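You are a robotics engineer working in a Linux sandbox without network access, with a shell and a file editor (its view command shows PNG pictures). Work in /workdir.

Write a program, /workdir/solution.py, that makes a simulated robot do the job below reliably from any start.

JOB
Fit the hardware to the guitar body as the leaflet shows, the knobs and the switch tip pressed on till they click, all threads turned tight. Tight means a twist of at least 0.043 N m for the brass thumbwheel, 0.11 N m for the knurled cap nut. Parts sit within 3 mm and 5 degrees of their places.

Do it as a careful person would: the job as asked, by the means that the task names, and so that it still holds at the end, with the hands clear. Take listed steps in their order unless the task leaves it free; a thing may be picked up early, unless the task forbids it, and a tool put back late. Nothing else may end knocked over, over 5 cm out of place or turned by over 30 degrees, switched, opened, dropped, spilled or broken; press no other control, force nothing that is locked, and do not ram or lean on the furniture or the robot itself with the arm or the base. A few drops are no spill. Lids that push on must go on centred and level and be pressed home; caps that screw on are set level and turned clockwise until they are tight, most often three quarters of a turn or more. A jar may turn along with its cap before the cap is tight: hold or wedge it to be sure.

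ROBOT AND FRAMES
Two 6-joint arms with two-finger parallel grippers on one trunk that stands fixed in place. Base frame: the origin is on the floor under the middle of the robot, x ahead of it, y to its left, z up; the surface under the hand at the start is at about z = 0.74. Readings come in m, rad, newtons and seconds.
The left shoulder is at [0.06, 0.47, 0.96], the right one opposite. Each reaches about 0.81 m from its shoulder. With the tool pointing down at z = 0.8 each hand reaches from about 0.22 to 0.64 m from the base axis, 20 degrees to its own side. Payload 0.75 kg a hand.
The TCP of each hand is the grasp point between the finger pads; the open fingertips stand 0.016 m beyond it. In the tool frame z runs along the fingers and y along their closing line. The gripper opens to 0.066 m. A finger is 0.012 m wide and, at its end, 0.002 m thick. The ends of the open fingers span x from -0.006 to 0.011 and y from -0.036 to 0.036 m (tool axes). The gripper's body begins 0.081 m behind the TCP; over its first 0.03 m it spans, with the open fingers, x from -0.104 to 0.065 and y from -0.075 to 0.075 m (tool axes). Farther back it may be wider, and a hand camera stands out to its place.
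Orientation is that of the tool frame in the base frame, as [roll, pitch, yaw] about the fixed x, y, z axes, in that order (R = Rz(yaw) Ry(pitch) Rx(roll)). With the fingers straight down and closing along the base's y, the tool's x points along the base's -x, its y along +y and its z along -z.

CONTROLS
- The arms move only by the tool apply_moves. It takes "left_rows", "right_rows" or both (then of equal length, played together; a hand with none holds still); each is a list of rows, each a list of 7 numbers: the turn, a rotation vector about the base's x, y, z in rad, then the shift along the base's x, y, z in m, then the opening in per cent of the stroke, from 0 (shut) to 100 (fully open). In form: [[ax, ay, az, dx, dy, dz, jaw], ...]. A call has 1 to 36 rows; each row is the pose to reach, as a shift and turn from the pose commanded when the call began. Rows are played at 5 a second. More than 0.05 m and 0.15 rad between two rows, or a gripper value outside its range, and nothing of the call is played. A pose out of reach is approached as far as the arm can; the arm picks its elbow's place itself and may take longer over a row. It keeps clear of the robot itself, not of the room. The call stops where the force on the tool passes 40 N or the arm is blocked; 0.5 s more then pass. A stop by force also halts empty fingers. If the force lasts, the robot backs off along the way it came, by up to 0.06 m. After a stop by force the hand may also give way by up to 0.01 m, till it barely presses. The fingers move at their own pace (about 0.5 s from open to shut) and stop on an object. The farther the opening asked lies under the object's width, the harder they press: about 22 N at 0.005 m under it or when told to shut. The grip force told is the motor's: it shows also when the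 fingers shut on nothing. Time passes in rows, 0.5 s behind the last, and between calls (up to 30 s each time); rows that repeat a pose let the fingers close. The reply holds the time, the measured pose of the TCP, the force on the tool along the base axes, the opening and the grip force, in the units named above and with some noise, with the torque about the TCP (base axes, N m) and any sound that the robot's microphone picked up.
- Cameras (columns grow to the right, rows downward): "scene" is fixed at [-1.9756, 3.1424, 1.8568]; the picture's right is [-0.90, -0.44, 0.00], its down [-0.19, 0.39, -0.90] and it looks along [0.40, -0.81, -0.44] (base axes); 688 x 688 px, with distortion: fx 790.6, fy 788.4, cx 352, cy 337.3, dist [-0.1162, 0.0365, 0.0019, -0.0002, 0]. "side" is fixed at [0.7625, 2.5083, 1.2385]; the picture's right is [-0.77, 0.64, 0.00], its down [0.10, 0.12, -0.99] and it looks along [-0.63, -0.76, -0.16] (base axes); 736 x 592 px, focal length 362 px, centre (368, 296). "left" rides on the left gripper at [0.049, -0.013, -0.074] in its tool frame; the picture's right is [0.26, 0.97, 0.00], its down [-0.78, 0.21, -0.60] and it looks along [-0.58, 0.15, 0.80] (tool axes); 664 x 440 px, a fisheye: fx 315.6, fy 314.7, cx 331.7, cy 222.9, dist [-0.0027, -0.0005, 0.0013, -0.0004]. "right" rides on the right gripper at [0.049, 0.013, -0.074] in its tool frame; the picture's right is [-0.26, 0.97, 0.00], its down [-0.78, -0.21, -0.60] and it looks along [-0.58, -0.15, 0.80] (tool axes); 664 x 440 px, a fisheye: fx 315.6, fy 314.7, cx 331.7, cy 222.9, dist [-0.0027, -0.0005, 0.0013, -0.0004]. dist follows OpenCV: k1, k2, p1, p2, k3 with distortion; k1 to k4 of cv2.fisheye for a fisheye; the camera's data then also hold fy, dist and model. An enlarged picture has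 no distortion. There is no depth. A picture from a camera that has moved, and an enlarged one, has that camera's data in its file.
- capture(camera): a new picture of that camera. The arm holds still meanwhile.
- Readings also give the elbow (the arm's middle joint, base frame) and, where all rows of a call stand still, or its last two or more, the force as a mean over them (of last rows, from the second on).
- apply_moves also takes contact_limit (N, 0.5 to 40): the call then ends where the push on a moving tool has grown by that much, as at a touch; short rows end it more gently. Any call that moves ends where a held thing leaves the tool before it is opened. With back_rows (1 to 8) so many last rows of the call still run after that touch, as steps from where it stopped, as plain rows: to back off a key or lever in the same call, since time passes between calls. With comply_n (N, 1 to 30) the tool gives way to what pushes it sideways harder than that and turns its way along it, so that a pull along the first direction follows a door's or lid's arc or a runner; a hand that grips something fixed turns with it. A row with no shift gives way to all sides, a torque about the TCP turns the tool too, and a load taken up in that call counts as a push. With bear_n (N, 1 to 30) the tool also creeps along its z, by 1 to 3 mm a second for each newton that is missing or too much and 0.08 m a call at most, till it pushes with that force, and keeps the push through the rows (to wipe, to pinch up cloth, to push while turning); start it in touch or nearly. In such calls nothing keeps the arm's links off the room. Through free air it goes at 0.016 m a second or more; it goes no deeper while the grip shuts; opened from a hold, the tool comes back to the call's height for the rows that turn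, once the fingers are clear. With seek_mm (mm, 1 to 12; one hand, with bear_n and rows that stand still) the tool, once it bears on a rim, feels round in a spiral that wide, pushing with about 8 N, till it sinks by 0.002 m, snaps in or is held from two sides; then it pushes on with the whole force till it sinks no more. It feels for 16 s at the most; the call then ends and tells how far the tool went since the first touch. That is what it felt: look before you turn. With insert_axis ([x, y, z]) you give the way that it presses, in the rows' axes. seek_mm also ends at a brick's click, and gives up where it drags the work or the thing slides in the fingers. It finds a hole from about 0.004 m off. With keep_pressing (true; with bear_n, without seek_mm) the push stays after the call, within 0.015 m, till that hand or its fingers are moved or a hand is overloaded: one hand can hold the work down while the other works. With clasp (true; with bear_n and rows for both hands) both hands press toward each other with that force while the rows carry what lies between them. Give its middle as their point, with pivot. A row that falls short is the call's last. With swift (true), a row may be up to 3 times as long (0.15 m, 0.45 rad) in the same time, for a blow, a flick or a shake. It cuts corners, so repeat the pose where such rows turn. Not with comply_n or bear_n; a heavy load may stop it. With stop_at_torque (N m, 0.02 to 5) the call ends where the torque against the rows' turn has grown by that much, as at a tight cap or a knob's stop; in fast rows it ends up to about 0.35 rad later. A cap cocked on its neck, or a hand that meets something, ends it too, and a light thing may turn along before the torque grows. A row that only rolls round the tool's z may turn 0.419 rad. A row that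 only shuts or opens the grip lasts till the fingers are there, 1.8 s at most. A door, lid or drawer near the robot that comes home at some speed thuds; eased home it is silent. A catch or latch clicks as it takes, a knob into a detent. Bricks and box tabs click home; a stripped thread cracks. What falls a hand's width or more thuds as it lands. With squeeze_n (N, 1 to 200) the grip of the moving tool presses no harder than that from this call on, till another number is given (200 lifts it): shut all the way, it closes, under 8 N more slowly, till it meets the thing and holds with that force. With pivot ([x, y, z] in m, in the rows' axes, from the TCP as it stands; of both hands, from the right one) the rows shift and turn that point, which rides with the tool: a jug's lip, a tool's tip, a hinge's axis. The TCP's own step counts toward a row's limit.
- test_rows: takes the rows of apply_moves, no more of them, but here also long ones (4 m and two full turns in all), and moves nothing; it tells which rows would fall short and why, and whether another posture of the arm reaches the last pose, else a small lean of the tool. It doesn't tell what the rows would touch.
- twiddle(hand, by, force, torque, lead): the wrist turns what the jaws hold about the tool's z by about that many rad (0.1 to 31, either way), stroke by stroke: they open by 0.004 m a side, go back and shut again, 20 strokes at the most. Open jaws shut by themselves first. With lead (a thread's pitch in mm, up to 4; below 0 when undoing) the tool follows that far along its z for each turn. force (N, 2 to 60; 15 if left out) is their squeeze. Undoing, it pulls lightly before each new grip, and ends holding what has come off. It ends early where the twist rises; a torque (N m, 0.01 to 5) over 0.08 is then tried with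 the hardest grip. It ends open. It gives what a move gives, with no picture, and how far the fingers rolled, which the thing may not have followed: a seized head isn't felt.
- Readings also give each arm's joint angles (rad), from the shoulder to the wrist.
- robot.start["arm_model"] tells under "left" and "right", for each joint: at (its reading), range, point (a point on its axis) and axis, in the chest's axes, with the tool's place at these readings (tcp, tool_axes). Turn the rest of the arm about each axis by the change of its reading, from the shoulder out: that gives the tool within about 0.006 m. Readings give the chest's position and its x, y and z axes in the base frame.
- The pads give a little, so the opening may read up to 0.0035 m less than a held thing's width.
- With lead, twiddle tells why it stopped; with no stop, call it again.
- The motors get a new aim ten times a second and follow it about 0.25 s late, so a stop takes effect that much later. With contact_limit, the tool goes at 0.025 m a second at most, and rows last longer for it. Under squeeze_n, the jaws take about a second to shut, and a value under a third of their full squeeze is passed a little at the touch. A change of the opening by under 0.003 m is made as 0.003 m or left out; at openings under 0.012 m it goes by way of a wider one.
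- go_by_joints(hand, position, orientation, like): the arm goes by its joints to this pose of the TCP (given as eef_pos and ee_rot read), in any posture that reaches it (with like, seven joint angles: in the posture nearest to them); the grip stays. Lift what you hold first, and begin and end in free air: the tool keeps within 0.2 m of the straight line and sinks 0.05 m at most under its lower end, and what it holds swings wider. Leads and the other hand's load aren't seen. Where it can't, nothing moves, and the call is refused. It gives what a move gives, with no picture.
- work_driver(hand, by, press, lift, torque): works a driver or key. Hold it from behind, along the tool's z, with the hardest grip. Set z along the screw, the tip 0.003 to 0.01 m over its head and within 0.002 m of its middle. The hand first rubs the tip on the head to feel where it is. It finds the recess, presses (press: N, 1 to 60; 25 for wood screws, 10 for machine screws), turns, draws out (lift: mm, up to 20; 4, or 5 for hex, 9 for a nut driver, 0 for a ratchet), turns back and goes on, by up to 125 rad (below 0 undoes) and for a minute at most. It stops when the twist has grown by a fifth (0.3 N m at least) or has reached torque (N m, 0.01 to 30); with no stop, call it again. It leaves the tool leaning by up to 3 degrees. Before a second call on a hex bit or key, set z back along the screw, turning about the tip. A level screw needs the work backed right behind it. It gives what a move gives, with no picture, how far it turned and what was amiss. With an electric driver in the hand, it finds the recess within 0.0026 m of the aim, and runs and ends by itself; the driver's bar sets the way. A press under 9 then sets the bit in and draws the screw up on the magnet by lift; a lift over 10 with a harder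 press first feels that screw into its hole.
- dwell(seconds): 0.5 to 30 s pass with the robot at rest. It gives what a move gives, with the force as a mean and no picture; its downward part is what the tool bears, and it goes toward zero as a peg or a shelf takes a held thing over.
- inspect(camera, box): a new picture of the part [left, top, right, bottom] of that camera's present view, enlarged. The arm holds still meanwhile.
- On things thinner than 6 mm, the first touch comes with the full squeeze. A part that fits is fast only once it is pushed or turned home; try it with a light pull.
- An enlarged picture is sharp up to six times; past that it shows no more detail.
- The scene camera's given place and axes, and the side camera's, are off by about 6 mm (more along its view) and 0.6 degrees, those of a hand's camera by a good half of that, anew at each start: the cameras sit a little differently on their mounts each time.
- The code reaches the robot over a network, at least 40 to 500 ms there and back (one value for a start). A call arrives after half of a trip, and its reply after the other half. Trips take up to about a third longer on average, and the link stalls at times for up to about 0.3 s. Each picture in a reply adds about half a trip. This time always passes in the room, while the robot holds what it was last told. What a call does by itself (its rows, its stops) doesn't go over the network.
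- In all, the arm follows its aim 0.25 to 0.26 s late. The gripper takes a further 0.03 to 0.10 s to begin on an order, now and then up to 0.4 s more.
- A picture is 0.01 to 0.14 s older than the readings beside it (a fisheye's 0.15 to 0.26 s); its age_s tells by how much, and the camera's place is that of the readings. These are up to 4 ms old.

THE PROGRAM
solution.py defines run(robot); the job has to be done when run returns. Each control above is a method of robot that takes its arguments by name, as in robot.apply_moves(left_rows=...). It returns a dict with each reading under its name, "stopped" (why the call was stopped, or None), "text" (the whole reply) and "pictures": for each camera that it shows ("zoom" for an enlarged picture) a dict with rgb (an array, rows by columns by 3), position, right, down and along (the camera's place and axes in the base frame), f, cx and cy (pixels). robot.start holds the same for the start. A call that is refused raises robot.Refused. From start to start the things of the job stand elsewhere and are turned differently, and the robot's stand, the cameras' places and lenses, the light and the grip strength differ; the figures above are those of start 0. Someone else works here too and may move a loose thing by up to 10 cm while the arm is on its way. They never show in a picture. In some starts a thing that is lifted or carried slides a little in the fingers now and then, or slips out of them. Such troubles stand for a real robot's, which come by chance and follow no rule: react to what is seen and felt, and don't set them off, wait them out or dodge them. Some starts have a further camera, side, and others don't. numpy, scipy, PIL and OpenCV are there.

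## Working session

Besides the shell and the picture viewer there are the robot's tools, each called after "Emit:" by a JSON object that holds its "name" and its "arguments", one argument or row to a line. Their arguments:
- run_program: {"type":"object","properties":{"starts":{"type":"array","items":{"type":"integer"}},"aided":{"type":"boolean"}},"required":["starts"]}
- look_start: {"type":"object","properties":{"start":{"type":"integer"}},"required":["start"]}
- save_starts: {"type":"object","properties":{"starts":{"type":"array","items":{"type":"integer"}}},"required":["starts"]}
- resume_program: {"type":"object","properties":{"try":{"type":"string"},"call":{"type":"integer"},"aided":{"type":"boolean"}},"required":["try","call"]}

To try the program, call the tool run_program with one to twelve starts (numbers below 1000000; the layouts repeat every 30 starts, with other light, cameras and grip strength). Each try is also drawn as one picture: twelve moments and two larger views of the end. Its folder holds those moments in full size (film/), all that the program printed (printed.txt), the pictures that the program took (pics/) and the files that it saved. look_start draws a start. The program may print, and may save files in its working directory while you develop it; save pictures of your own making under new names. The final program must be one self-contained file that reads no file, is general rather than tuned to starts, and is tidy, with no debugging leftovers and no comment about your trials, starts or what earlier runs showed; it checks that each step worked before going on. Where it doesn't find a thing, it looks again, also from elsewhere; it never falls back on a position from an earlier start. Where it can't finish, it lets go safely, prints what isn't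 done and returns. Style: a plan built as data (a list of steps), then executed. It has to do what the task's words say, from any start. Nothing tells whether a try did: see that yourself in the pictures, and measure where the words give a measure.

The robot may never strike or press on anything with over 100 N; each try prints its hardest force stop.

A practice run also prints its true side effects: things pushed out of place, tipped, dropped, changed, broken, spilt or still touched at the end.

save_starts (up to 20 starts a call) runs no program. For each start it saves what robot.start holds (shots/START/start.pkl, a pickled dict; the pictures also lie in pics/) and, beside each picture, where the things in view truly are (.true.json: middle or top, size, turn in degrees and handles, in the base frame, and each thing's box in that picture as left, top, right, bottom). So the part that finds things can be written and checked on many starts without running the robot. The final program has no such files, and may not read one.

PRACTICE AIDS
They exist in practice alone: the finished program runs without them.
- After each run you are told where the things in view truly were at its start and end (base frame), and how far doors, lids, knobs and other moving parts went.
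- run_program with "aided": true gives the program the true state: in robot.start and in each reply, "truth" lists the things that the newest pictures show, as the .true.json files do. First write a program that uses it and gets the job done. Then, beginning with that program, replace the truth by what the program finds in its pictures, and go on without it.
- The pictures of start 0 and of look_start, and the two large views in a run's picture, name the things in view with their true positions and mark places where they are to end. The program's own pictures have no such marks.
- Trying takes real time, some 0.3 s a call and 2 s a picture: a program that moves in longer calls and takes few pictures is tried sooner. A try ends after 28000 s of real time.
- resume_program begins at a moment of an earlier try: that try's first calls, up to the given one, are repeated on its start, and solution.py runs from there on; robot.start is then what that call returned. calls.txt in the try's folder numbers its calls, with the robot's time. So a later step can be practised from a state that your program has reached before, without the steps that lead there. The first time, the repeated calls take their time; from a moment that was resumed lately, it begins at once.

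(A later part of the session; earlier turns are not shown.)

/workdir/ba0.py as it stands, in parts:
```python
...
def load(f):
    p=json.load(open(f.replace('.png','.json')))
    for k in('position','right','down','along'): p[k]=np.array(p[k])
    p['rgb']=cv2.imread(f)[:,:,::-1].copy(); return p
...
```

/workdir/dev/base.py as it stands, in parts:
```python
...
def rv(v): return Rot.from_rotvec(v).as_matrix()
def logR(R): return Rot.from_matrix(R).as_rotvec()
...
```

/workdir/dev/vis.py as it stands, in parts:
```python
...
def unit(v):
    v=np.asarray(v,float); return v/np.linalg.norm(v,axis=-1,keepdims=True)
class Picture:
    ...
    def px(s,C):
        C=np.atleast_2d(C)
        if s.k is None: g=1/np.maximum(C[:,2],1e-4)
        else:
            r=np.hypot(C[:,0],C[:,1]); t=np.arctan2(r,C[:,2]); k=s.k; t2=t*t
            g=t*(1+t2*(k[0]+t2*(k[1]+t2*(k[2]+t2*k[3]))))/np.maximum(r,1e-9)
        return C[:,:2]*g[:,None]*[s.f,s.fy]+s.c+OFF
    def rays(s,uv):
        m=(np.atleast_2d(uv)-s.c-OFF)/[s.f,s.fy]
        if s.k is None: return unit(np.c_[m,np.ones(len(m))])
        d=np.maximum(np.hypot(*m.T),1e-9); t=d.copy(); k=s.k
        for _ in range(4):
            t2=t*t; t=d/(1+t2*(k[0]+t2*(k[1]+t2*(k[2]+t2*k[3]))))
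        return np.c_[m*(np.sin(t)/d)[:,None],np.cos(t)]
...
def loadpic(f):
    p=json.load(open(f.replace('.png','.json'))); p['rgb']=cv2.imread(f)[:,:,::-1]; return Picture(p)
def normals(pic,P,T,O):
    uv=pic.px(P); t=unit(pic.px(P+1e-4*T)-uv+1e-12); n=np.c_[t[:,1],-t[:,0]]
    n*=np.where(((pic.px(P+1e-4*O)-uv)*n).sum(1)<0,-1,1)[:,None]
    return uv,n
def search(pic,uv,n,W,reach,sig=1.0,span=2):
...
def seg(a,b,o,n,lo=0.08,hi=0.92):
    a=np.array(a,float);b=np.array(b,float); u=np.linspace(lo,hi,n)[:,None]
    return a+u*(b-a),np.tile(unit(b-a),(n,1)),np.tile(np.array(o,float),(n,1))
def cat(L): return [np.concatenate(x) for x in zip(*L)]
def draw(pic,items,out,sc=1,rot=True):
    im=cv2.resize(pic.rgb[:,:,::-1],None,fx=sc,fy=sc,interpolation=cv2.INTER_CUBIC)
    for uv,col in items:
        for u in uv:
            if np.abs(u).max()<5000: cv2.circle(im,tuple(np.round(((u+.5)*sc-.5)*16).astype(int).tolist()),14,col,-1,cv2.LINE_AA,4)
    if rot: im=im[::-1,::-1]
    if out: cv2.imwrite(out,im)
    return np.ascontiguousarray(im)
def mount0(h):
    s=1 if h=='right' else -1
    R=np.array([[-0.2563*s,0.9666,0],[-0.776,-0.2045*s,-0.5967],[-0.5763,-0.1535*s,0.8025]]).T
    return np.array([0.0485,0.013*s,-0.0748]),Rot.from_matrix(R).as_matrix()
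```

```bash
cd /workdir; cat >> dev/vis.py <<'E'
from scipy.spatial import ConvexHull
FINGER=[np.array(a)/1000. for a in(
 [(-1,0,15),(9,0,15),(9,2,15),(-30,8,-58),(-30,16,-58),(16,17,-22),(21,4,-38),(21,24,-42)],
 [(27,5,-45),(27,26,-45),(27,5,-57),(27,28,-59),(15,5,-64),(15,36,-64),(-30,8,-66),(-30,36,-66),(21,4,-38),(21,24,-40)])]
def hidden(C,hull,margin):
    eq=ConvexHull(hull[:,:2]/hull[:,2:]).equations
    m=C[:,:2]/np.maximum(C[:,2:],1e-4)
    return (m@eq[:,:2].T+eq[:,2]).max(1)<margin*(1+(m*m).sum(1))**.5
def behind_fingers(C,mount,width,margin=0.015):
    t,R=mount; out=np.zeros(len(C),bool)
    for s in(1,-1):
        for H in FINGER: out|=hidden(C,((H+[0,width/2,0])*[1,s,1]-t)@R,margin)
    return out
def ring(c,r,ang):
    o=np.c_[np.cos(ang),np.sin(ang),0*ang]
    return np.array(c)+r*o,np.c_[-o[:,1],o[:,0],0*ang],o
def sides(c,r,z0,z1,eye,n):
    d=eye[:2]-np.array(c[:2]); a=np.arctan2(d[1],d[0]); w=np.arccos(min(r/np.linalg.norm(d),1))
    out=[]
    for t in(a+w,a-w):
        o=np.array([np.cos(t),np.sin(t),0]); p=np.array([c[0],c[1],0])+r*o
        out.append(seg(p+[0,0,z0],p+[0,0,z1],o,n,0,1))
    return cat(out)
def behind_cyl(P,eye,c,r,z0,z1):
    d=eye-P; u0=np.maximum((z0-P[:,2])/d[:,2],0); u1=(z1-P[:,2])/d[:,2]
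    q=P[:,:2]-np.array(c[:2]); u=np.clip(-(q*d[:,:2]).sum(1)/(d[:,:2]**2).sum(1),u0,np.maximum(u1,u0))
    return (u1>u0)&(np.linalg.norm(q+u[:,None]*d[:,:2],axis=1)<r)
E
cat > ba1.py <<'E'
exec(open('/workdir/dev/base.py').read());exec(open('/workdir/dev/vis.py').read())
from scipy.optimize import least_squares
from scipy.sparse import lil_matrix
import sys
_,M=pickle.load(open('fing.pkl','rb')); M[:,:3]-=[.0015,0,.001]
t,R=mount0('right'); MT=(t+M[0,:3],rv(M[0,3:])@R)
G=dict(cl=43.0,cw=17.3,yn=82.9,cd=14,px=37,py=-47.2,pfr=4.2,pfh=1,pr=2.1,ph=18.1,sx=41,sy=-92.7,sfr=6.5,sfh=4,sr=2.9,sh=23.1,wx=-87.8,wy=8.9,wr=11,wh=1,
 k1x=-107.6,k1y=-51,k2x=-95.7,k2y=-114.5,kt=2,kh=12.5,hr=6.3,hh=2,ha=0,pt=1.2,st=1.9,wt=1.1,wth=23.5)
names=list(G)
METAL=[0,.2,.8];DARK=[-.7,-.3,0];GOLD=[0,1,-.6]
def model(v,eye,sel=None):
    g=dict(zip(names,v));L=[];
    def add(x,w,tag): L.append(list(x)+[np.tile(w,(len(x[0]),1)),np.full(len(x[0]),tag)])
    for y in(0,g['yn']):
        a,b=g['cl'],g['cw']
        add(seg([-a,y-b,0],[a,y-b,0],[0,-1,0],12),DARK,0);add(seg([-a,y+b,0],[a,y+b,0],[0,1,0],12),DARK,0)
        add(seg([-a,y-b,0],[-a,y+b,0],[-1,0,0],8),DARK,0);add(seg([a,y-b,0],[a,y+b,0],[1,0,0],8),DARK,0)
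        add(seg([a,y-b,-g['cd']],[a,y+b,-g['cd']],[1,0,0],4,.35,.65),DARK,1)
    an=np.arange(12)*np.pi/6
    for s in(-1,1):
        for k in'ps':
            c=[s*g[k+'x'],g[k+'y']]
            add(ring(c+[g[k+'fh']],g[k+'fr'],an),METAL,2)
            add(sides(c,g[k+'r'],g[k+'h']*.55,g[k+'h']*.85,eye,3),METAL,3)
            az=np.arctan2(c[1]-eye[1],c[0]-eye[0])
            add(ring(c+[g[k+'h']],g[k+'t'],az+np.array([-.5,0,.5])),METAL,4)
    add(ring([g['wx'],g['wy'],g['wh']],g['wr'],np.arange(20)*np.pi/10),METAL,2)
    az=np.arctan2(g['wy']-eye[1],g['wx']-eye[0])
    add(ring([g['wx'],g['wy'],g['wth']],g['wt'],az+np.array([-.8,-.4,0,.4,.8])),METAL,5)
    for k in('k1','k2'):
        c=[g[k+'x'],g[k+'y']]
        add(ring(c+[g['kh']],g['kt'],an),GOLD,6)
        V=ring(c+[g['hh']],g['hr'],np.arange(7)*np.pi/3+g['ha']*100)[0]
        for i in range(6): add(seg(V[i],V[i+1],unit((V[i]+V[i+1])/2-(c+[g['hh']])),2,.3,.7),METAL,2)
    return cat(L)
def visible(v,eye,P,tag):
    g=dict(zip(names,v));ok=np.ones(len(P),bool)
    for c,r,h in[([s*g[k+'x'],g[k+'y']],g[k+'r'],g[k+'h']) for s in(1,-1) for k in'ps']+[([g['wx'],g['wy']],.007,.006),([g['wx'],g['wy']],.005,.014),([g['wx'],g['wy']],.002,.024),([g['k1x'],g['k1y']],.003,.0125),([g['k2x'],g['k2y']],.003,.0125)]:
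        ok&=~(behind_cyl(P,eye,c,r+.0008,0,h+.0005)&(tag<3))
    return ok
V=[]
import glob
x0,keys=pickle.load(open('ba0.pkl','rb'))
for f in sorted(glob.glob('runs/006_start0/pics/*zoom.png')): V.append((loadpic(f),f))
for i,(tg,l,r) in enumerate(pickle.load(open('runs/009_start0/log.pkl','rb'))):
    if 'zoom' in r['pictures']: V.append((Picture(r['pictures']['zoom']),f'{tg}{i}'))
for i,d in enumerate(pickle.load(open('runs/008_start0/log.pkl','rb'))[:-4]):
    if 'z' in d: V.append((Picture(d['z']['pictures']['zoom']),f'e{i}'))
O=np.array([0.5693,-0.078,0.785])
D=np.tile([0,0,.002,.017,.022,-.011],(len(V),1))
def cam(k,d): return V[k][0].p+d[:3]-O,rv(d[3:])@V[k][0].R
v=np.array(list(G.values()))/1000
def samples(k,d,v):
    pic=V[k][0];e,R=cam(k,d);P,T,Oo,W,tag=model(v,e);C=(P-e)@R
    ok=visible(v,e,P,tag)&~behind_fingers(C,MT,.066)&(C[:,2]>.02)
    uv,n=normals(pic,C,T@R,Oo@R);ok&=(uv>5).all(1)&(uv<658).all(1)
    return uv,n,W,ok,tag
# coarse shift
for k,(pic,_) in enumerate(V):
    uv,n,W,ok,tag=samples(k,D[k],v);ok&=tag<3
    sg=pic.f/250;B=cv2.GaussianBlur(pic.img,(0,0),sg);gx=cv2.Sobel(B,5,1,0)/8*sg;gy=cv2.Sobel(B,5,0,1)/8*sg
    st=np.arange(-16,17)*pic.f/315;S=np.array(np.meshgrid(st,st)).reshape(2,-1).T
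    U=(uv[ok][None]+S[:,None]).astype(np.float32)
    r=-((cv2.remap(gx,U[...,0],U[...,1],1)*n[ok][:,0,None]+cv2.remap(gy,U[...,0],U[...,1],1)*n[ok][:,1,None])*W[ok]).sum(2)
    s=S[np.clip(r,-3,12).sum(1).argmax()];m=uv[ok].mean(0)
    w=np.cross(pic.rays(m+s)[0],pic.rays(m)[0]);R=cam(k,D[k])[1]
    D[k,3:]=logR(rv(R@w)@rv(D[k,3:]))
nv=len(v)
for it,reach in enumerate([3,2.5,2,2,1.5,1,1,.7,.7]):
    C=[]
    for k,(pic,_) in enumerate(V):
        uv,n,W,ok,tag=samples(k,D[k],v)
        off,st=search(pic,uv,n,W,max(2,reach*pic.f/315),sig=max(1,pic.f/1200),span=1)
        ok&=st>5;C.append(((uv+off[:,None]*n)[ok],n[ok],ok))
    vp=v.copy();Dp=D.copy()
    def rk(k,v,d):
        e,R=cam(k,d);u,n,ok=C[k]
        return ((V[k][0].px((model(v,e)[0][ok]-e)@R)-u)*n).sum(1)/max(1,V[k][0].f/1000)
    for j in range(3):
        N=nv+6*len(V);H=np.zeros((N,N));b=np.zeros(N);al=[]
        for k in range(len(V)):
            r=rk(k,v,D[k]);al.append(r);x=np.r_[v,D[k]];J=np.zeros((len(r),nv+6))
            for i in range(0 if it>1 else nv,nv+6):
                y=x.copy();y[i]+=1e-6;J[:,i]=(rk(k,y[:nv],y[nv:])-r)/1e-6
            w=1/(1+(r/max(.4,reach*.6))**2)/.3**2;ix=np.r_[np.arange(nv),nv+6*k+np.arange(6)]
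            H[np.ix_(ix,ix)]+=J.T@(J*w[:,None]);b[ix]+=J.T@(w*r)
        pw=np.r_[np.full(nv,1/.002**2),np.tile([1/.003**2]*3+[1/.015**2]*3,len(V))];pw[4]=1e14
        b+=pw*np.r_[v-vp,(D-np.median(D,0)).ravel()]
        dx=-np.linalg.solve(H+np.diag(pw),b);v=v+dx[:nv];D=D+dx[nv:].reshape(-1,6)
    print(reach,np.median(np.abs(np.concatenate(al))).round(3))
print({n:round(float(a)*1000,2) for n,a in zip(names,v)})
for k in range(len(V)): print(V[k][1][-12:],(D[k,:3]*1000).round(1),np.degrees(D[k,3:]).round(2),len(al[k]),np.median(np.abs(al[k])).round(2))
ims=[]
for k in (2,3,6,9,11,14,15,16,18):
    uv,n,W,ok,tag=samples(k,D[k],v);ims.append(draw(V[k][0],[(uv[ok],(0,255,0)),(uv[~ok],(255,0,0))],None))
cv2.imwrite('/tmp/a.png',np.vstack([np.hstack(ims[i:i+3]) for i in(0,3,6)]))
pickle.dump((dict(zip(names,v)),[(V[k][1],)+cam(k,D[k]) for k in range(len(V))]),open('ba1.pkl','wb'))
E
time python3 ba1.py
```

```text
3 0.681
2.5 0.691
2 0.109
2 0.088
1.5 0.084
1 0.08
1 0.079
0.7 0.075
0.7 0.075
{'cl': 43.42, 'cw': 17.94, 'yn': 84.01, 'cd': 13.78, 'px': 37.0, 'py': -47.98, 'pfr': 4.92, 'pfh': 1.24, 'pr': 2.52, 'ph': 19.08, 'sx': 41.02, 'sy': -94.02, 'sfr': 6.94, 'sfh': 4.73, 'sr': 2.99, 'sh': 24.05, 'wx': -88.05, 'wy': 10.07, 'wr': 10.87, 'wh': 0.82, 'k1x': -108.08, 'k1y': -51.97, 'k2x': -96.06, 'k2y': -116.04, 'kt': 2.2, 'kh': 14.01, 'hr': 6.42, 'hh': 2.78, 'ha': -0.02, 'pt': 1.47, 'st': 2.06, 'wt': 1.16, 'wth': 23.1}
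009_zoom.png [ 0.6 -0.4  5.6] [ 1.05  2.18 -0.24] 166 0.06
012_zoom.png [ 0.2 -0.5  4.9] [ 0.97  1.88 -0.56] 148 0.07
015_zoom.png [ 0.5 -1.5  4. ] [ 0.75  1.71 -0.79] 106 0.07
019_zoom.png [ 0.8 -1.7  3.7] [ 0.46  1.78 -0.75] 135 0.06
022_zoom.png [ 1.4 -2.8  2.9] [ 0.49  1.63 -0.84] 82 0.06
026_zoom.png [0.9 0.7 5.4] [ 0.76  2.03 -0.69] 85 0.1
029_zoom.png [ 0.4 -1.4  4.4] [ 1.32  1.72 -0.3 ] 185 0.08
033_zoom.png [ 2.  -2.8  2.1] [ 0.29  1.57 -0.71] 31 0.02
w1 [ 2.7 -3.3  2.7] [-0.41  0.94 -1.91] 202 0.08
k12 [ 2.1 -3.2  3. ] [-0.36  1.19 -2.02] 26 0.14
w4 [ 1.9 -2.9  2. ] [-0.29  1.57 -1.74] 180 0.06
sw5 [ 2.1 -2.8  1.7] [-0.31  1.48 -1.76] 31 0.04
w7 [ 2.2 -3.2  2.7] [-0.19  0.92 -2.14] 137 0.07
k28 [10.6 -4.4 10. ] [ 0.26  5.95 -1.92] 13 0.17
w10 [ 1.7 -3.2  2.3] [-0.07  1.39 -1.89] 105 0.07
post11 [ 1.7 -3.2  2.3] [-0.06  1.38 -1.84] 41 0.05
stud12 [ 0.9 -4.5  2.4] [-0.18  1.26 -0.81] 19 0.16
w14 [ 1.5 -0.2  6.5] [1.22 2.23 0.43] 196 0.12
w16 [ 0.9 -0.9  3.3] [ 0.3   2.26 -0.11] 162 0.04
w18 [ 0.9 -1.8  3.3] [ 0.28  2.01 -0.13] 106 0.04
w20 [ 0.8 -1.6  4.6] [1.46 2.02 0.36] 201 0.09
w22 [ 0.3 -3.1  4. ] [1.4  1.81 0.98] 187 0.1
w24 [ 1.1 -0.   6.3] [0.64 2.35 0.26] 193 0.06
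e0 [-0.1 -0.8  6. ] [ 0.77  2.42 -0.37] 166 0.09
e1 [ 1.4 -0.1  6.5] [ 1.04  2.13 -0.23] 167 0.09
e3 [ 1.3 -0.1  6.2] [ 1.03  2.13 -0.29] 156 0.07
e6 [ 0.7 -0.1  5.8] [ 1.01  2.14 -0.4 ] 166 0.09
e8 [ 0.4 -0.   5.6] [ 0.96  2.11 -0.49] 151 0.1
e13 [ 0.8 -0.2  5.7] [ 1.02  2.08 -0.37] 164 0.07
e16 [ 0.5 -0.   5.2] [ 0.79  2.27 -0.25] 177 0.1
e17 [0.9 0.  5.6] [ 0.98  2.1  -0.34] 171 0.07
e19 [ 0.8 -0.1  5.8] [ 1.01  2.14 -0.42] 162 0.09
e20 [ 0.6 -0.   5.7] [ 1.02  2.12 -0.38] 149 0.09
real	2m42.849s
user	2m38.283s
sys	0m0.787s
```

View /tmp/a.png

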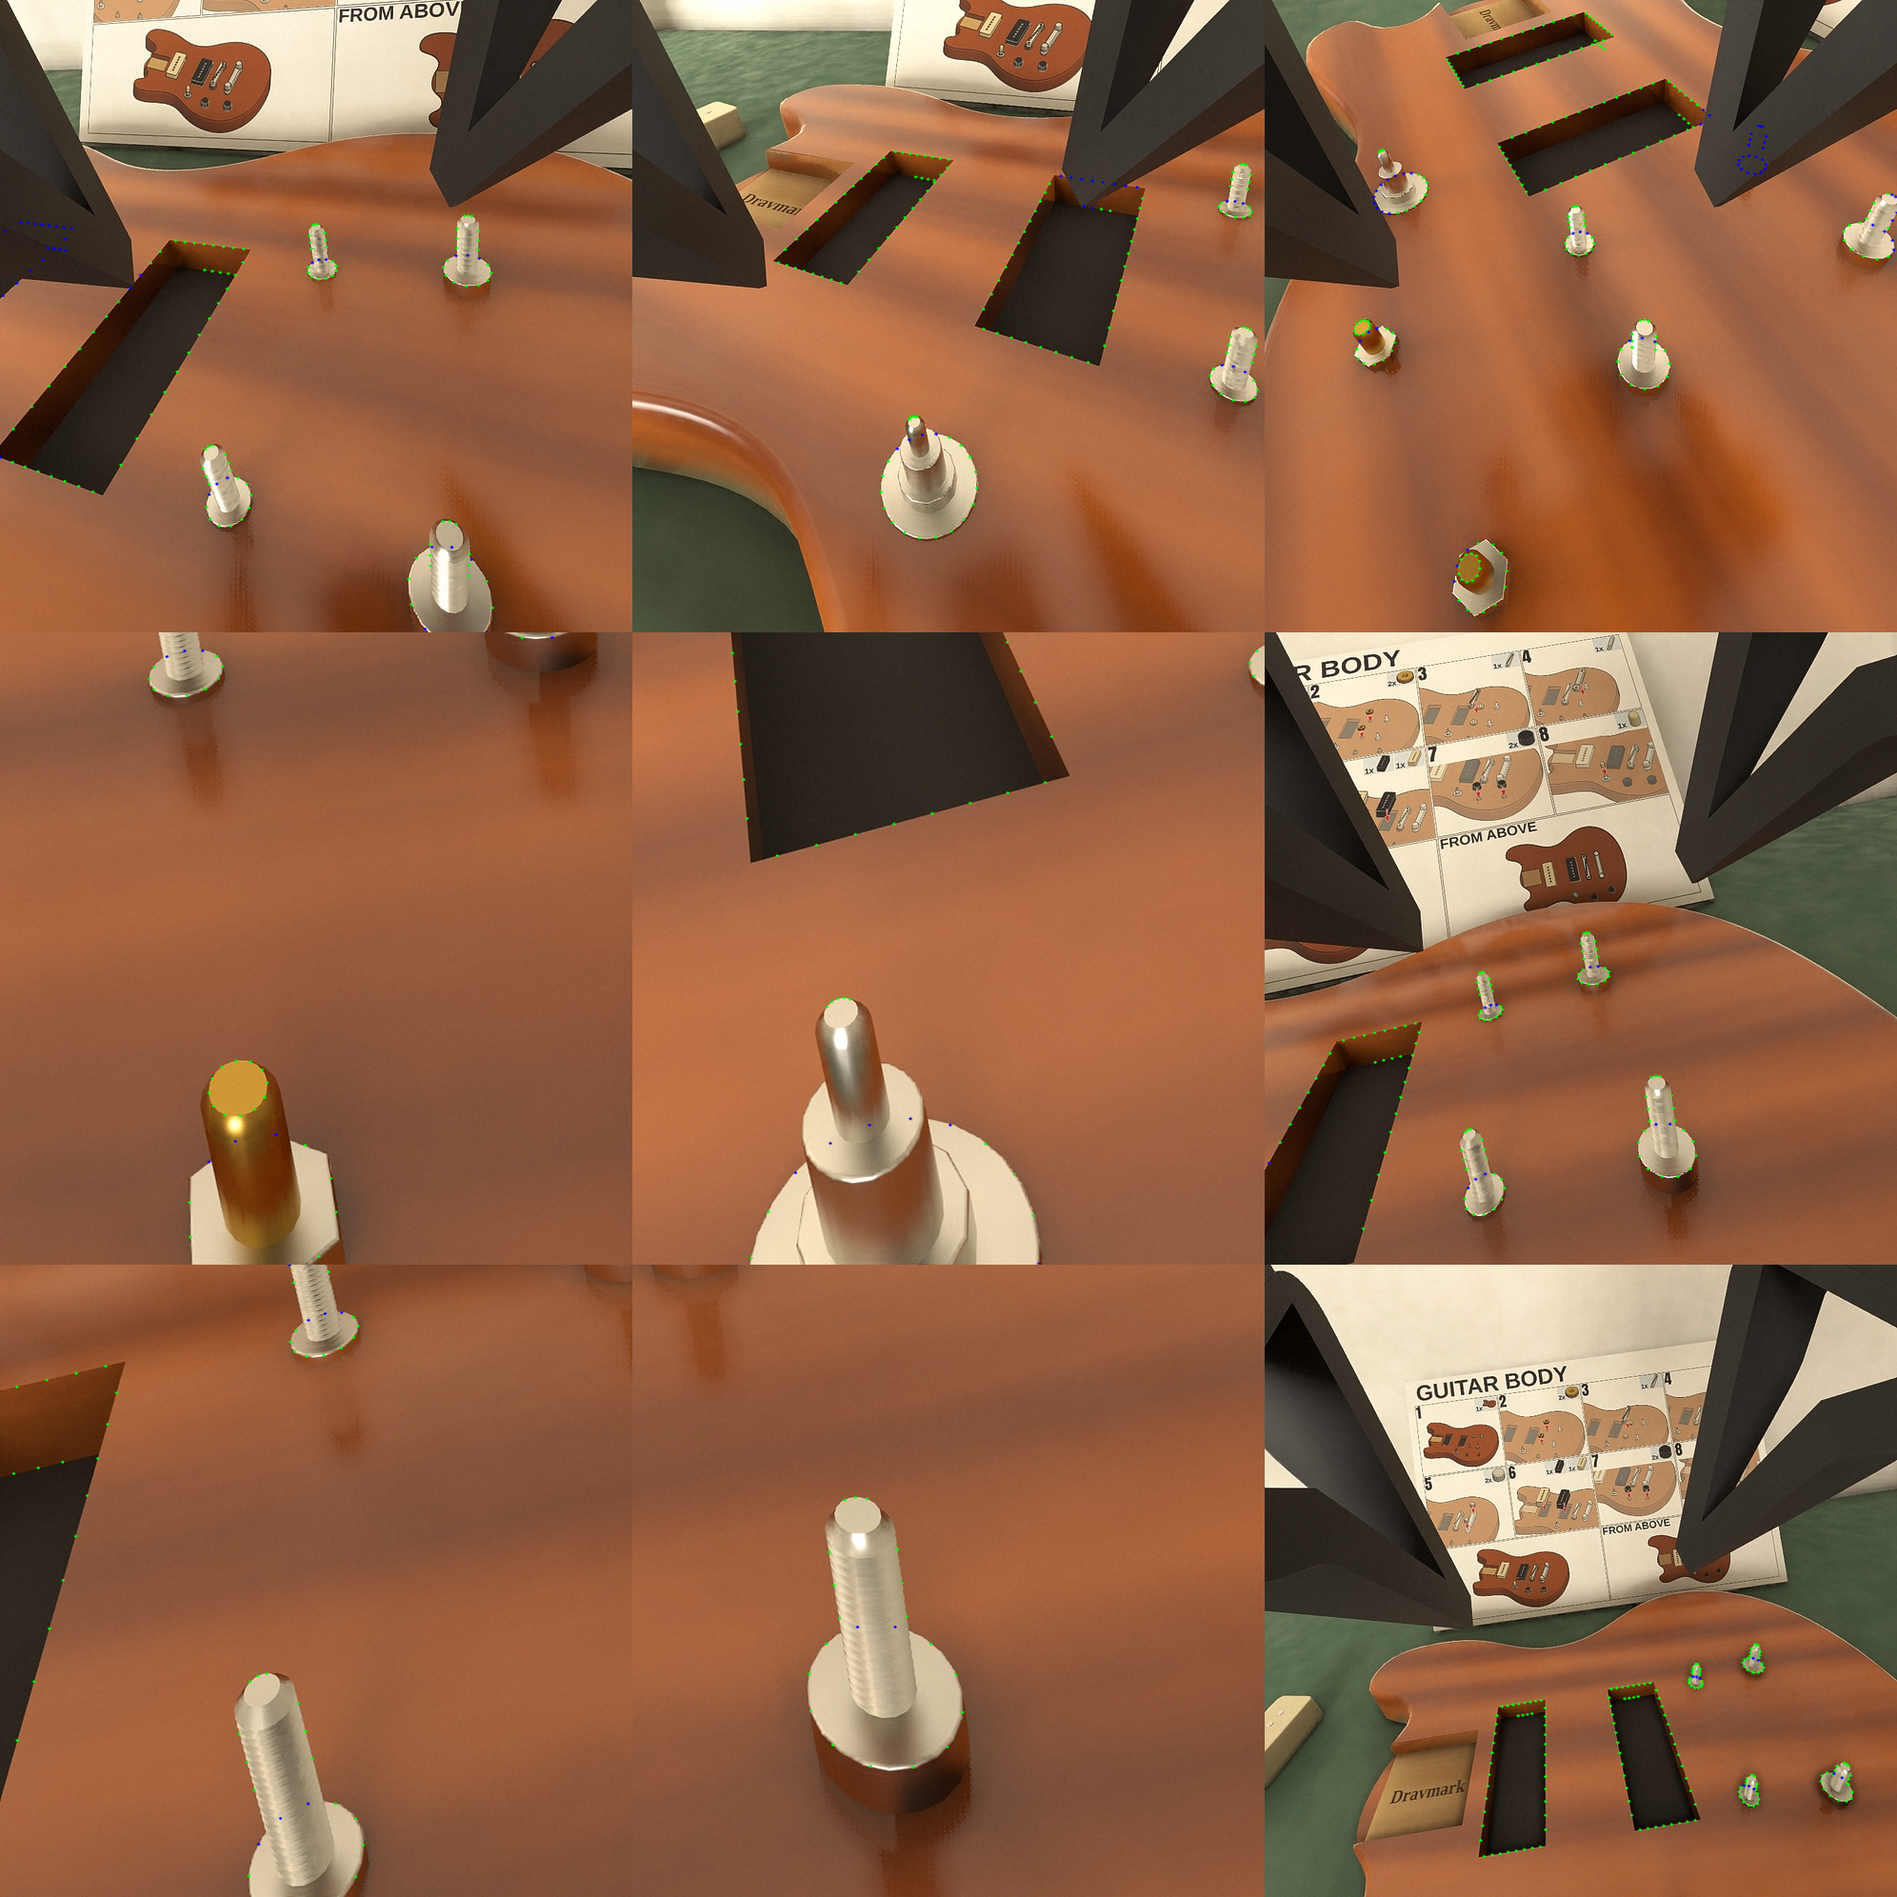

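```bash
cd /workdir; ls; cat dev/base.py; cat dev/vis.py
```

```text
ba0.pkl
ba0.py
ba1.pkl
ba1.py
dev
fing.pkl
fing.py
fing2.py
fing3.py
mont.py
pics
runs
shots
solution.py
start0
summ.py
summ2.py
import numpy as np, cv2, pickle, time
from scipy.spatial.transform import Rotation as Rot
def rpy2R(e): return Rot.from_euler('xyz', e).as_matrix()
def R2rpy(R): return Rot.from_matrix(R).as_euler('xyz')
def rv(v): return Rot.from_rotvec(v).as_matrix()
def logR(R): return Rot.from_matrix(R).as_rotvec()
DOWN=np.diag([-1.,1.,-1.])
def Rz(a): return rv([0,0,a])
def Ry(a): return rv([0,a,0])
def Rx(a): return rv([a,0,0])
class Bot:
    def __init__(s,robot):
        s.r=robot; s.last=robot.start; s.n=0
        s.cmd={h:(np.array(s.last[h+'_eef_pos']),rpy2R(s.last[h+'_ee_rot'])) for h in('left','right')}
        s.jaw={h:100. for h in s.cmd}
    def pose(s,h): return np.array(s.last[h+'_eef_pos']),rpy2R(s.last[h+'_ee_rot'])
    def go(s,h,p,R,jaw=None,step=0.04,hold=1,**kw):
        p=np.array(p,float)
        if jaw is not None: s.jaw[h]=jaw
        p0,R0=s.cmd[h]
        w=logR(R@R0.T); d=p-p0
        n=max(1,int(np.ceil(max(np.linalg.norm(d)/step,np.linalg.norm(w)/0.14))))
        rows=[list(w*(i+1)/n)+list(d*(i+1)/n)+[s.jaw[h]] for i in range(n)]
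        rows+=[rows[-1]]*hold
        t=time.time()
        s.last=s.r.apply_moves(**{h+'_rows':rows[:36]},**kw)
        s.cmd[h]=(p,R)
        q,Q=s.pose(h)
        print('go',h,np.round(p,4),'err',np.round((q-p)*1000,1),np.round(np.degrees(logR(Q@R.T)),2),s.last['stopped'],s.last[h+'_ft_force'],list(s.last.get('pictures',{})),'t %.1f'%s.last['clock'])
        return s.last
class Kin:
    def __init__(s,m,chest):
        idx=[0,1,3,4,5,6]
        s.at=np.array(m['at'])[idx]; s.ax=np.array(m['axis'])[idx]; s.ax/=np.linalg.norm(s.ax,axis=1)[:,None]
        s.pt=np.array(m['point'])[idx]+chest; s.rng=np.array(m['range'])[idx]
        s.tcp=np.array(m['tcp'])+chest; 
        s.R0=Rot.from_matrix(np.array(m['tool_axes']).T).as_matrix()
    def fk(s,q,jac=False):
        R=np.eye(3); t=np.zeros(3); A=[];P=[]
        for i in range(6):
            A.append(R@s.ax[i]); P.append(R@s.pt[i]+t)
            Ri=rv(s.ax[i]*(q[i]-s.at[i])); t=t+R@(s.pt[i]-Ri@s.pt[i]); R=R@Ri
        p=R@s.tcp+t; R=R@s.R0
        if not jac: return p,R
        J=np.array([np.r_[np.cross(a,p-c),a] for a,c in zip(A,P)]).T
        return p,R,J
    def ik(s,p,R,q):
        q=np.array(q,float)
        for i in range(60):
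            a,A,J=s.fk(q,True)
            e=np.r_[p-a,logR(R@A.T)]
            if np.abs(e).max()<1e-6: break
            d=np.linalg.solve(J.T@J+1e-5*np.eye(6),J.T@e)
            d*=min(1,0.3/np.abs(d).max())
            q=np.clip(q+d,s.rng[:,0],s.rng[:,1])
        return q,np.abs(e).max()
def leanR(h,p,th,psi=0):
    sh=np.array([0.06,0.47 if h=='left' else -0.47])
    az=np.arctan2(p[1]-sh[1],p[0]-sh[0])
    return Rz(az+psi)@Ry(-th)@DOWN
def save(name,o): pickle.dump(o,open(name,'wb'))
def proj(pic,P):
    P=np.atleast_2d(P)-pic['position']
    c=np.stack([P@pic['right'],P@pic['down'],P@pic['along']],1)
    if pic.get('model')=='fisheye':
        r=np.hypot(c[:,0],c[:,1]); t=np.arctan2(r,c[:,2]); k=pic['dist']
        td=t*(1+k[0]*t**2+k[1]*t**4+k[2]*t**6+k[3]*t**8)/np.maximum(r,1e-9)
        return np.stack([pic['f']*c[:,0]*td+pic['cx'],pic['fy']*c[:,1]*td+pic['cy']],1)
    return np.stack([pic['f']*c[:,0]/c[:,2]+pic['cx'],pic['f']*c[:,1]/c[:,2]+pic['cy']],1)
import json, glob
def unit(v):
    v=np.asarray(v,float); return v/np.linalg.norm(v,axis=-1,keepdims=True)
class Picture:
    def __init__(s,d):
        s.rgb=np.ascontiguousarray(d['rgb']); s.img=s.rgb.astype(np.float32)
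        s.f=d['f']; s.fy=d.get('fy',d['f']); s.c=np.array([d['cx'],d['cy']],float)
        s.k=np.array(d['dist']) if d.get('model')=='fisheye' else None
        s.p=np.array(d['position'],float)
        s.R=Rot.from_matrix(np.array([d['right'],d['down'],d['along']]).T).as_matrix()
        s.h,s.w=s.rgb.shape[:2]
    def px(s,C):
        C=np.atleast_2d(C)
        if s.k is None: g=1/np.maximum(C[:,2],1e-4)
        else:
            r=np.hypot(C[:,0],C[:,1]); t=np.arctan2(r,C[:,2]); k=s.k; t2=t*t
            g=t*(1+t2*(k[0]+t2*(k[1]+t2*(k[2]+t2*k[3]))))/np.maximum(r,1e-9)
        return C[:,:2]*g[:,None]*[s.f,s.fy]+s.c+OFF
    def rays(s,uv):
        m=(np.atleast_2d(uv)-s.c-OFF)/[s.f,s.fy]
        if s.k is None: return unit(np.c_[m,np.ones(len(m))])
        d=np.maximum(np.hypot(*m.T),1e-9); t=d.copy(); k=s.k
        for _ in range(4):
            t2=t*t; t=d/(1+t2*(k[0]+t2*(k[1]+t2*(k[2]+t2*k[3]))))
        return np.c_[m*(np.sin(t)/d)[:,None],np.cos(t)]
OFF=-0.5
def loadpic(f):
    p=json.load(open(f.replace('.png','.json'))); p['rgb']=cv2.imread(f)[:,:,::-1]; return Picture(p)
def normals(pic,P,T,O):
    uv=pic.px(P); t=unit(pic.px(P+1e-4*T)-uv+1e-12); n=np.c_[t[:,1],-t[:,0]]
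    n*=np.where(((pic.px(P+1e-4*O)-uv)*n).sum(1)<0,-1,1)[:,None]
    return uv,n
def search(pic,uv,n,W,reach,sig=1.0,span=2):
    m=int(np.ceil(reach+3*sig)); st=np.arange(-m,m+1,dtype=np.float32); t=np.c_[-n[:,1],n[:,0]]
    prof=0
    for a in(-span,0,span):
        g=((uv+a*t)[:,None,:]+st[None,:,None]*n[:,None,:]).astype(np.float32)
        prof=prof+cv2.remap(pic.img,g[...,0],g[...,1],cv2.INTER_LINEAR,borderMode=cv2.BORDER_REPLICATE)/3
    from scipy.ndimage import gaussian_filter1d as gf
    r=-gf(np.einsum('nsc,nc->ns',prof,W),sig,axis=1,order=1,mode='nearest')
    pk=(r[:,1:-1]>=r[:,2:])&(r[:,1:-1]>r[:,:-2])&(np.abs(st[1:-1])<=reach)
    sc=np.where(pk,np.sqrt(np.maximum(r[:,1:-1],0))*np.exp(-0.7*(st[1:-1]/reach)**2),0)
    i=sc.argmax(1)+1; k=np.arange(len(i)); a,b,c=r[k,i-1],r[k,i],r[k,i+1]
    off=st[i]+np.clip(0.5*(a-c)/np.minimum(a-2*b+c,-1e-6),-1,1)
    ok=(sc.max(1)>0)&(uv>3).all(1)&(uv<[pic.w-4,pic.h-4]).all(1)
    return off,np.where(ok,b,0)
def seg(a,b,o,n,lo=0.08,hi=0.92):
    a=np.array(a,float);b=np.array(b,float); u=np.linspace(lo,hi,n)[:,None]
    return a+u*(b-a),np.tile(unit(b-a),(n,1)),np.tile(np.array(o,float),(n,1))
def cat(L): return [np.concatenate(x) for x in zip(*L)]
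def draw(pic,items,out,sc=1,rot=True):
    im=cv2.resize(pic.rgb[:,:,::-1],None,fx=sc,fy=sc,interpolation=cv2.INTER_CUBIC)
    for uv,col in items:
        for u in uv:
            if np.abs(u).max()<5000: cv2.circle(im,tuple(np.round(((u+.5)*sc-.5)*16).astype(int).tolist()),14,col,-1,cv2.LINE_AA,4)
    if rot: im=im[::-1,::-1]
    if out: cv2.imwrite(out,im)
    return np.ascontiguousarray(im)
def mount0(h):
    s=1 if h=='right' else -1
    R=np.array([[-0.2563*s,0.9666,0],[-0.776,-0.2045*s,-0.5967],[-0.5763,-0.1535*s,0.8025]]).T
    return np.array([0.0485,0.013*s,-0.0748]),Rot.from_matrix(R).as_matrix()
from scipy.spatial import ConvexHull
FINGER=[np.array(a)/1000. for a in(
 [(-1,0,15),(9,0,15),(9,2,15),(-30,8,-58),(-30,16,-58),(16,17,-22),(21,4,-38),(21,24,-42)],
 [(27,5,-45),(27,26,-45),(27,5,-57),(27,28,-59),(15,5,-64),(15,36,-64),(-30,8,-66),(-30,36,-66),(21,4,-38),(21,24,-40)])]
def hidden(C,hull,margin):
    eq=ConvexHull(hull[:,:2]/hull[:,2:]).equations
    m=C[:,:2]/np.maximum(C[:,2:],1e-4)
    return (m@eq[:,:2].T+eq[:,2]).max(1)<margin*(1+(m*m).sum(1))**.5
def behind_fingers(C,mount,width,margin=0.015):
    t,R=mount; out=np.zeros(len(C),bool)
    for s in(1,-1):
        for H in FINGER: out|=hidden(C,((H+[0,width/2,0])*[1,s,1]-t)@R,margin)
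    return out
def ring(c,r,ang):
    o=np.c_[np.cos(ang),np.sin(ang),0*ang]
    return np.array(c)+r*o,np.c_[-o[:,1],o[:,0],0*ang],o
def sides(c,r,z0,z1,eye,n):
    d=eye[:2]-np.array(c[:2]); a=np.arctan2(d[1],d[0]); w=np.arccos(min(r/np.linalg.norm(d),1))
    out=[]
    for t in(a+w,a-w):
        o=np.array([np.cos(t),np.sin(t),0]); p=np.array([c[0],c[1],0])+r*o
        out.append(seg(p+[0,0,z0],p+[0,0,z1],o,n,0,1))
    return cat(out)
def behind_cyl(P,eye,c,r,z0,z1):
    d=eye-P; u0=np.maximum((z0-P[:,2])/d[:,2],0); u1=(z1-P[:,2])/d[:,2]
    q=P[:,:2]-np.array(c[:2]); u=np.clip(-(q*d[:,:2]).sum(1)/(d[:,:2]**2).sum(1),u0,np.maximum(u1,u0))
    return (u1>u0)&(np.linalg.norm(q+u[:,None]*d[:,:2],axis=1)<r)
```

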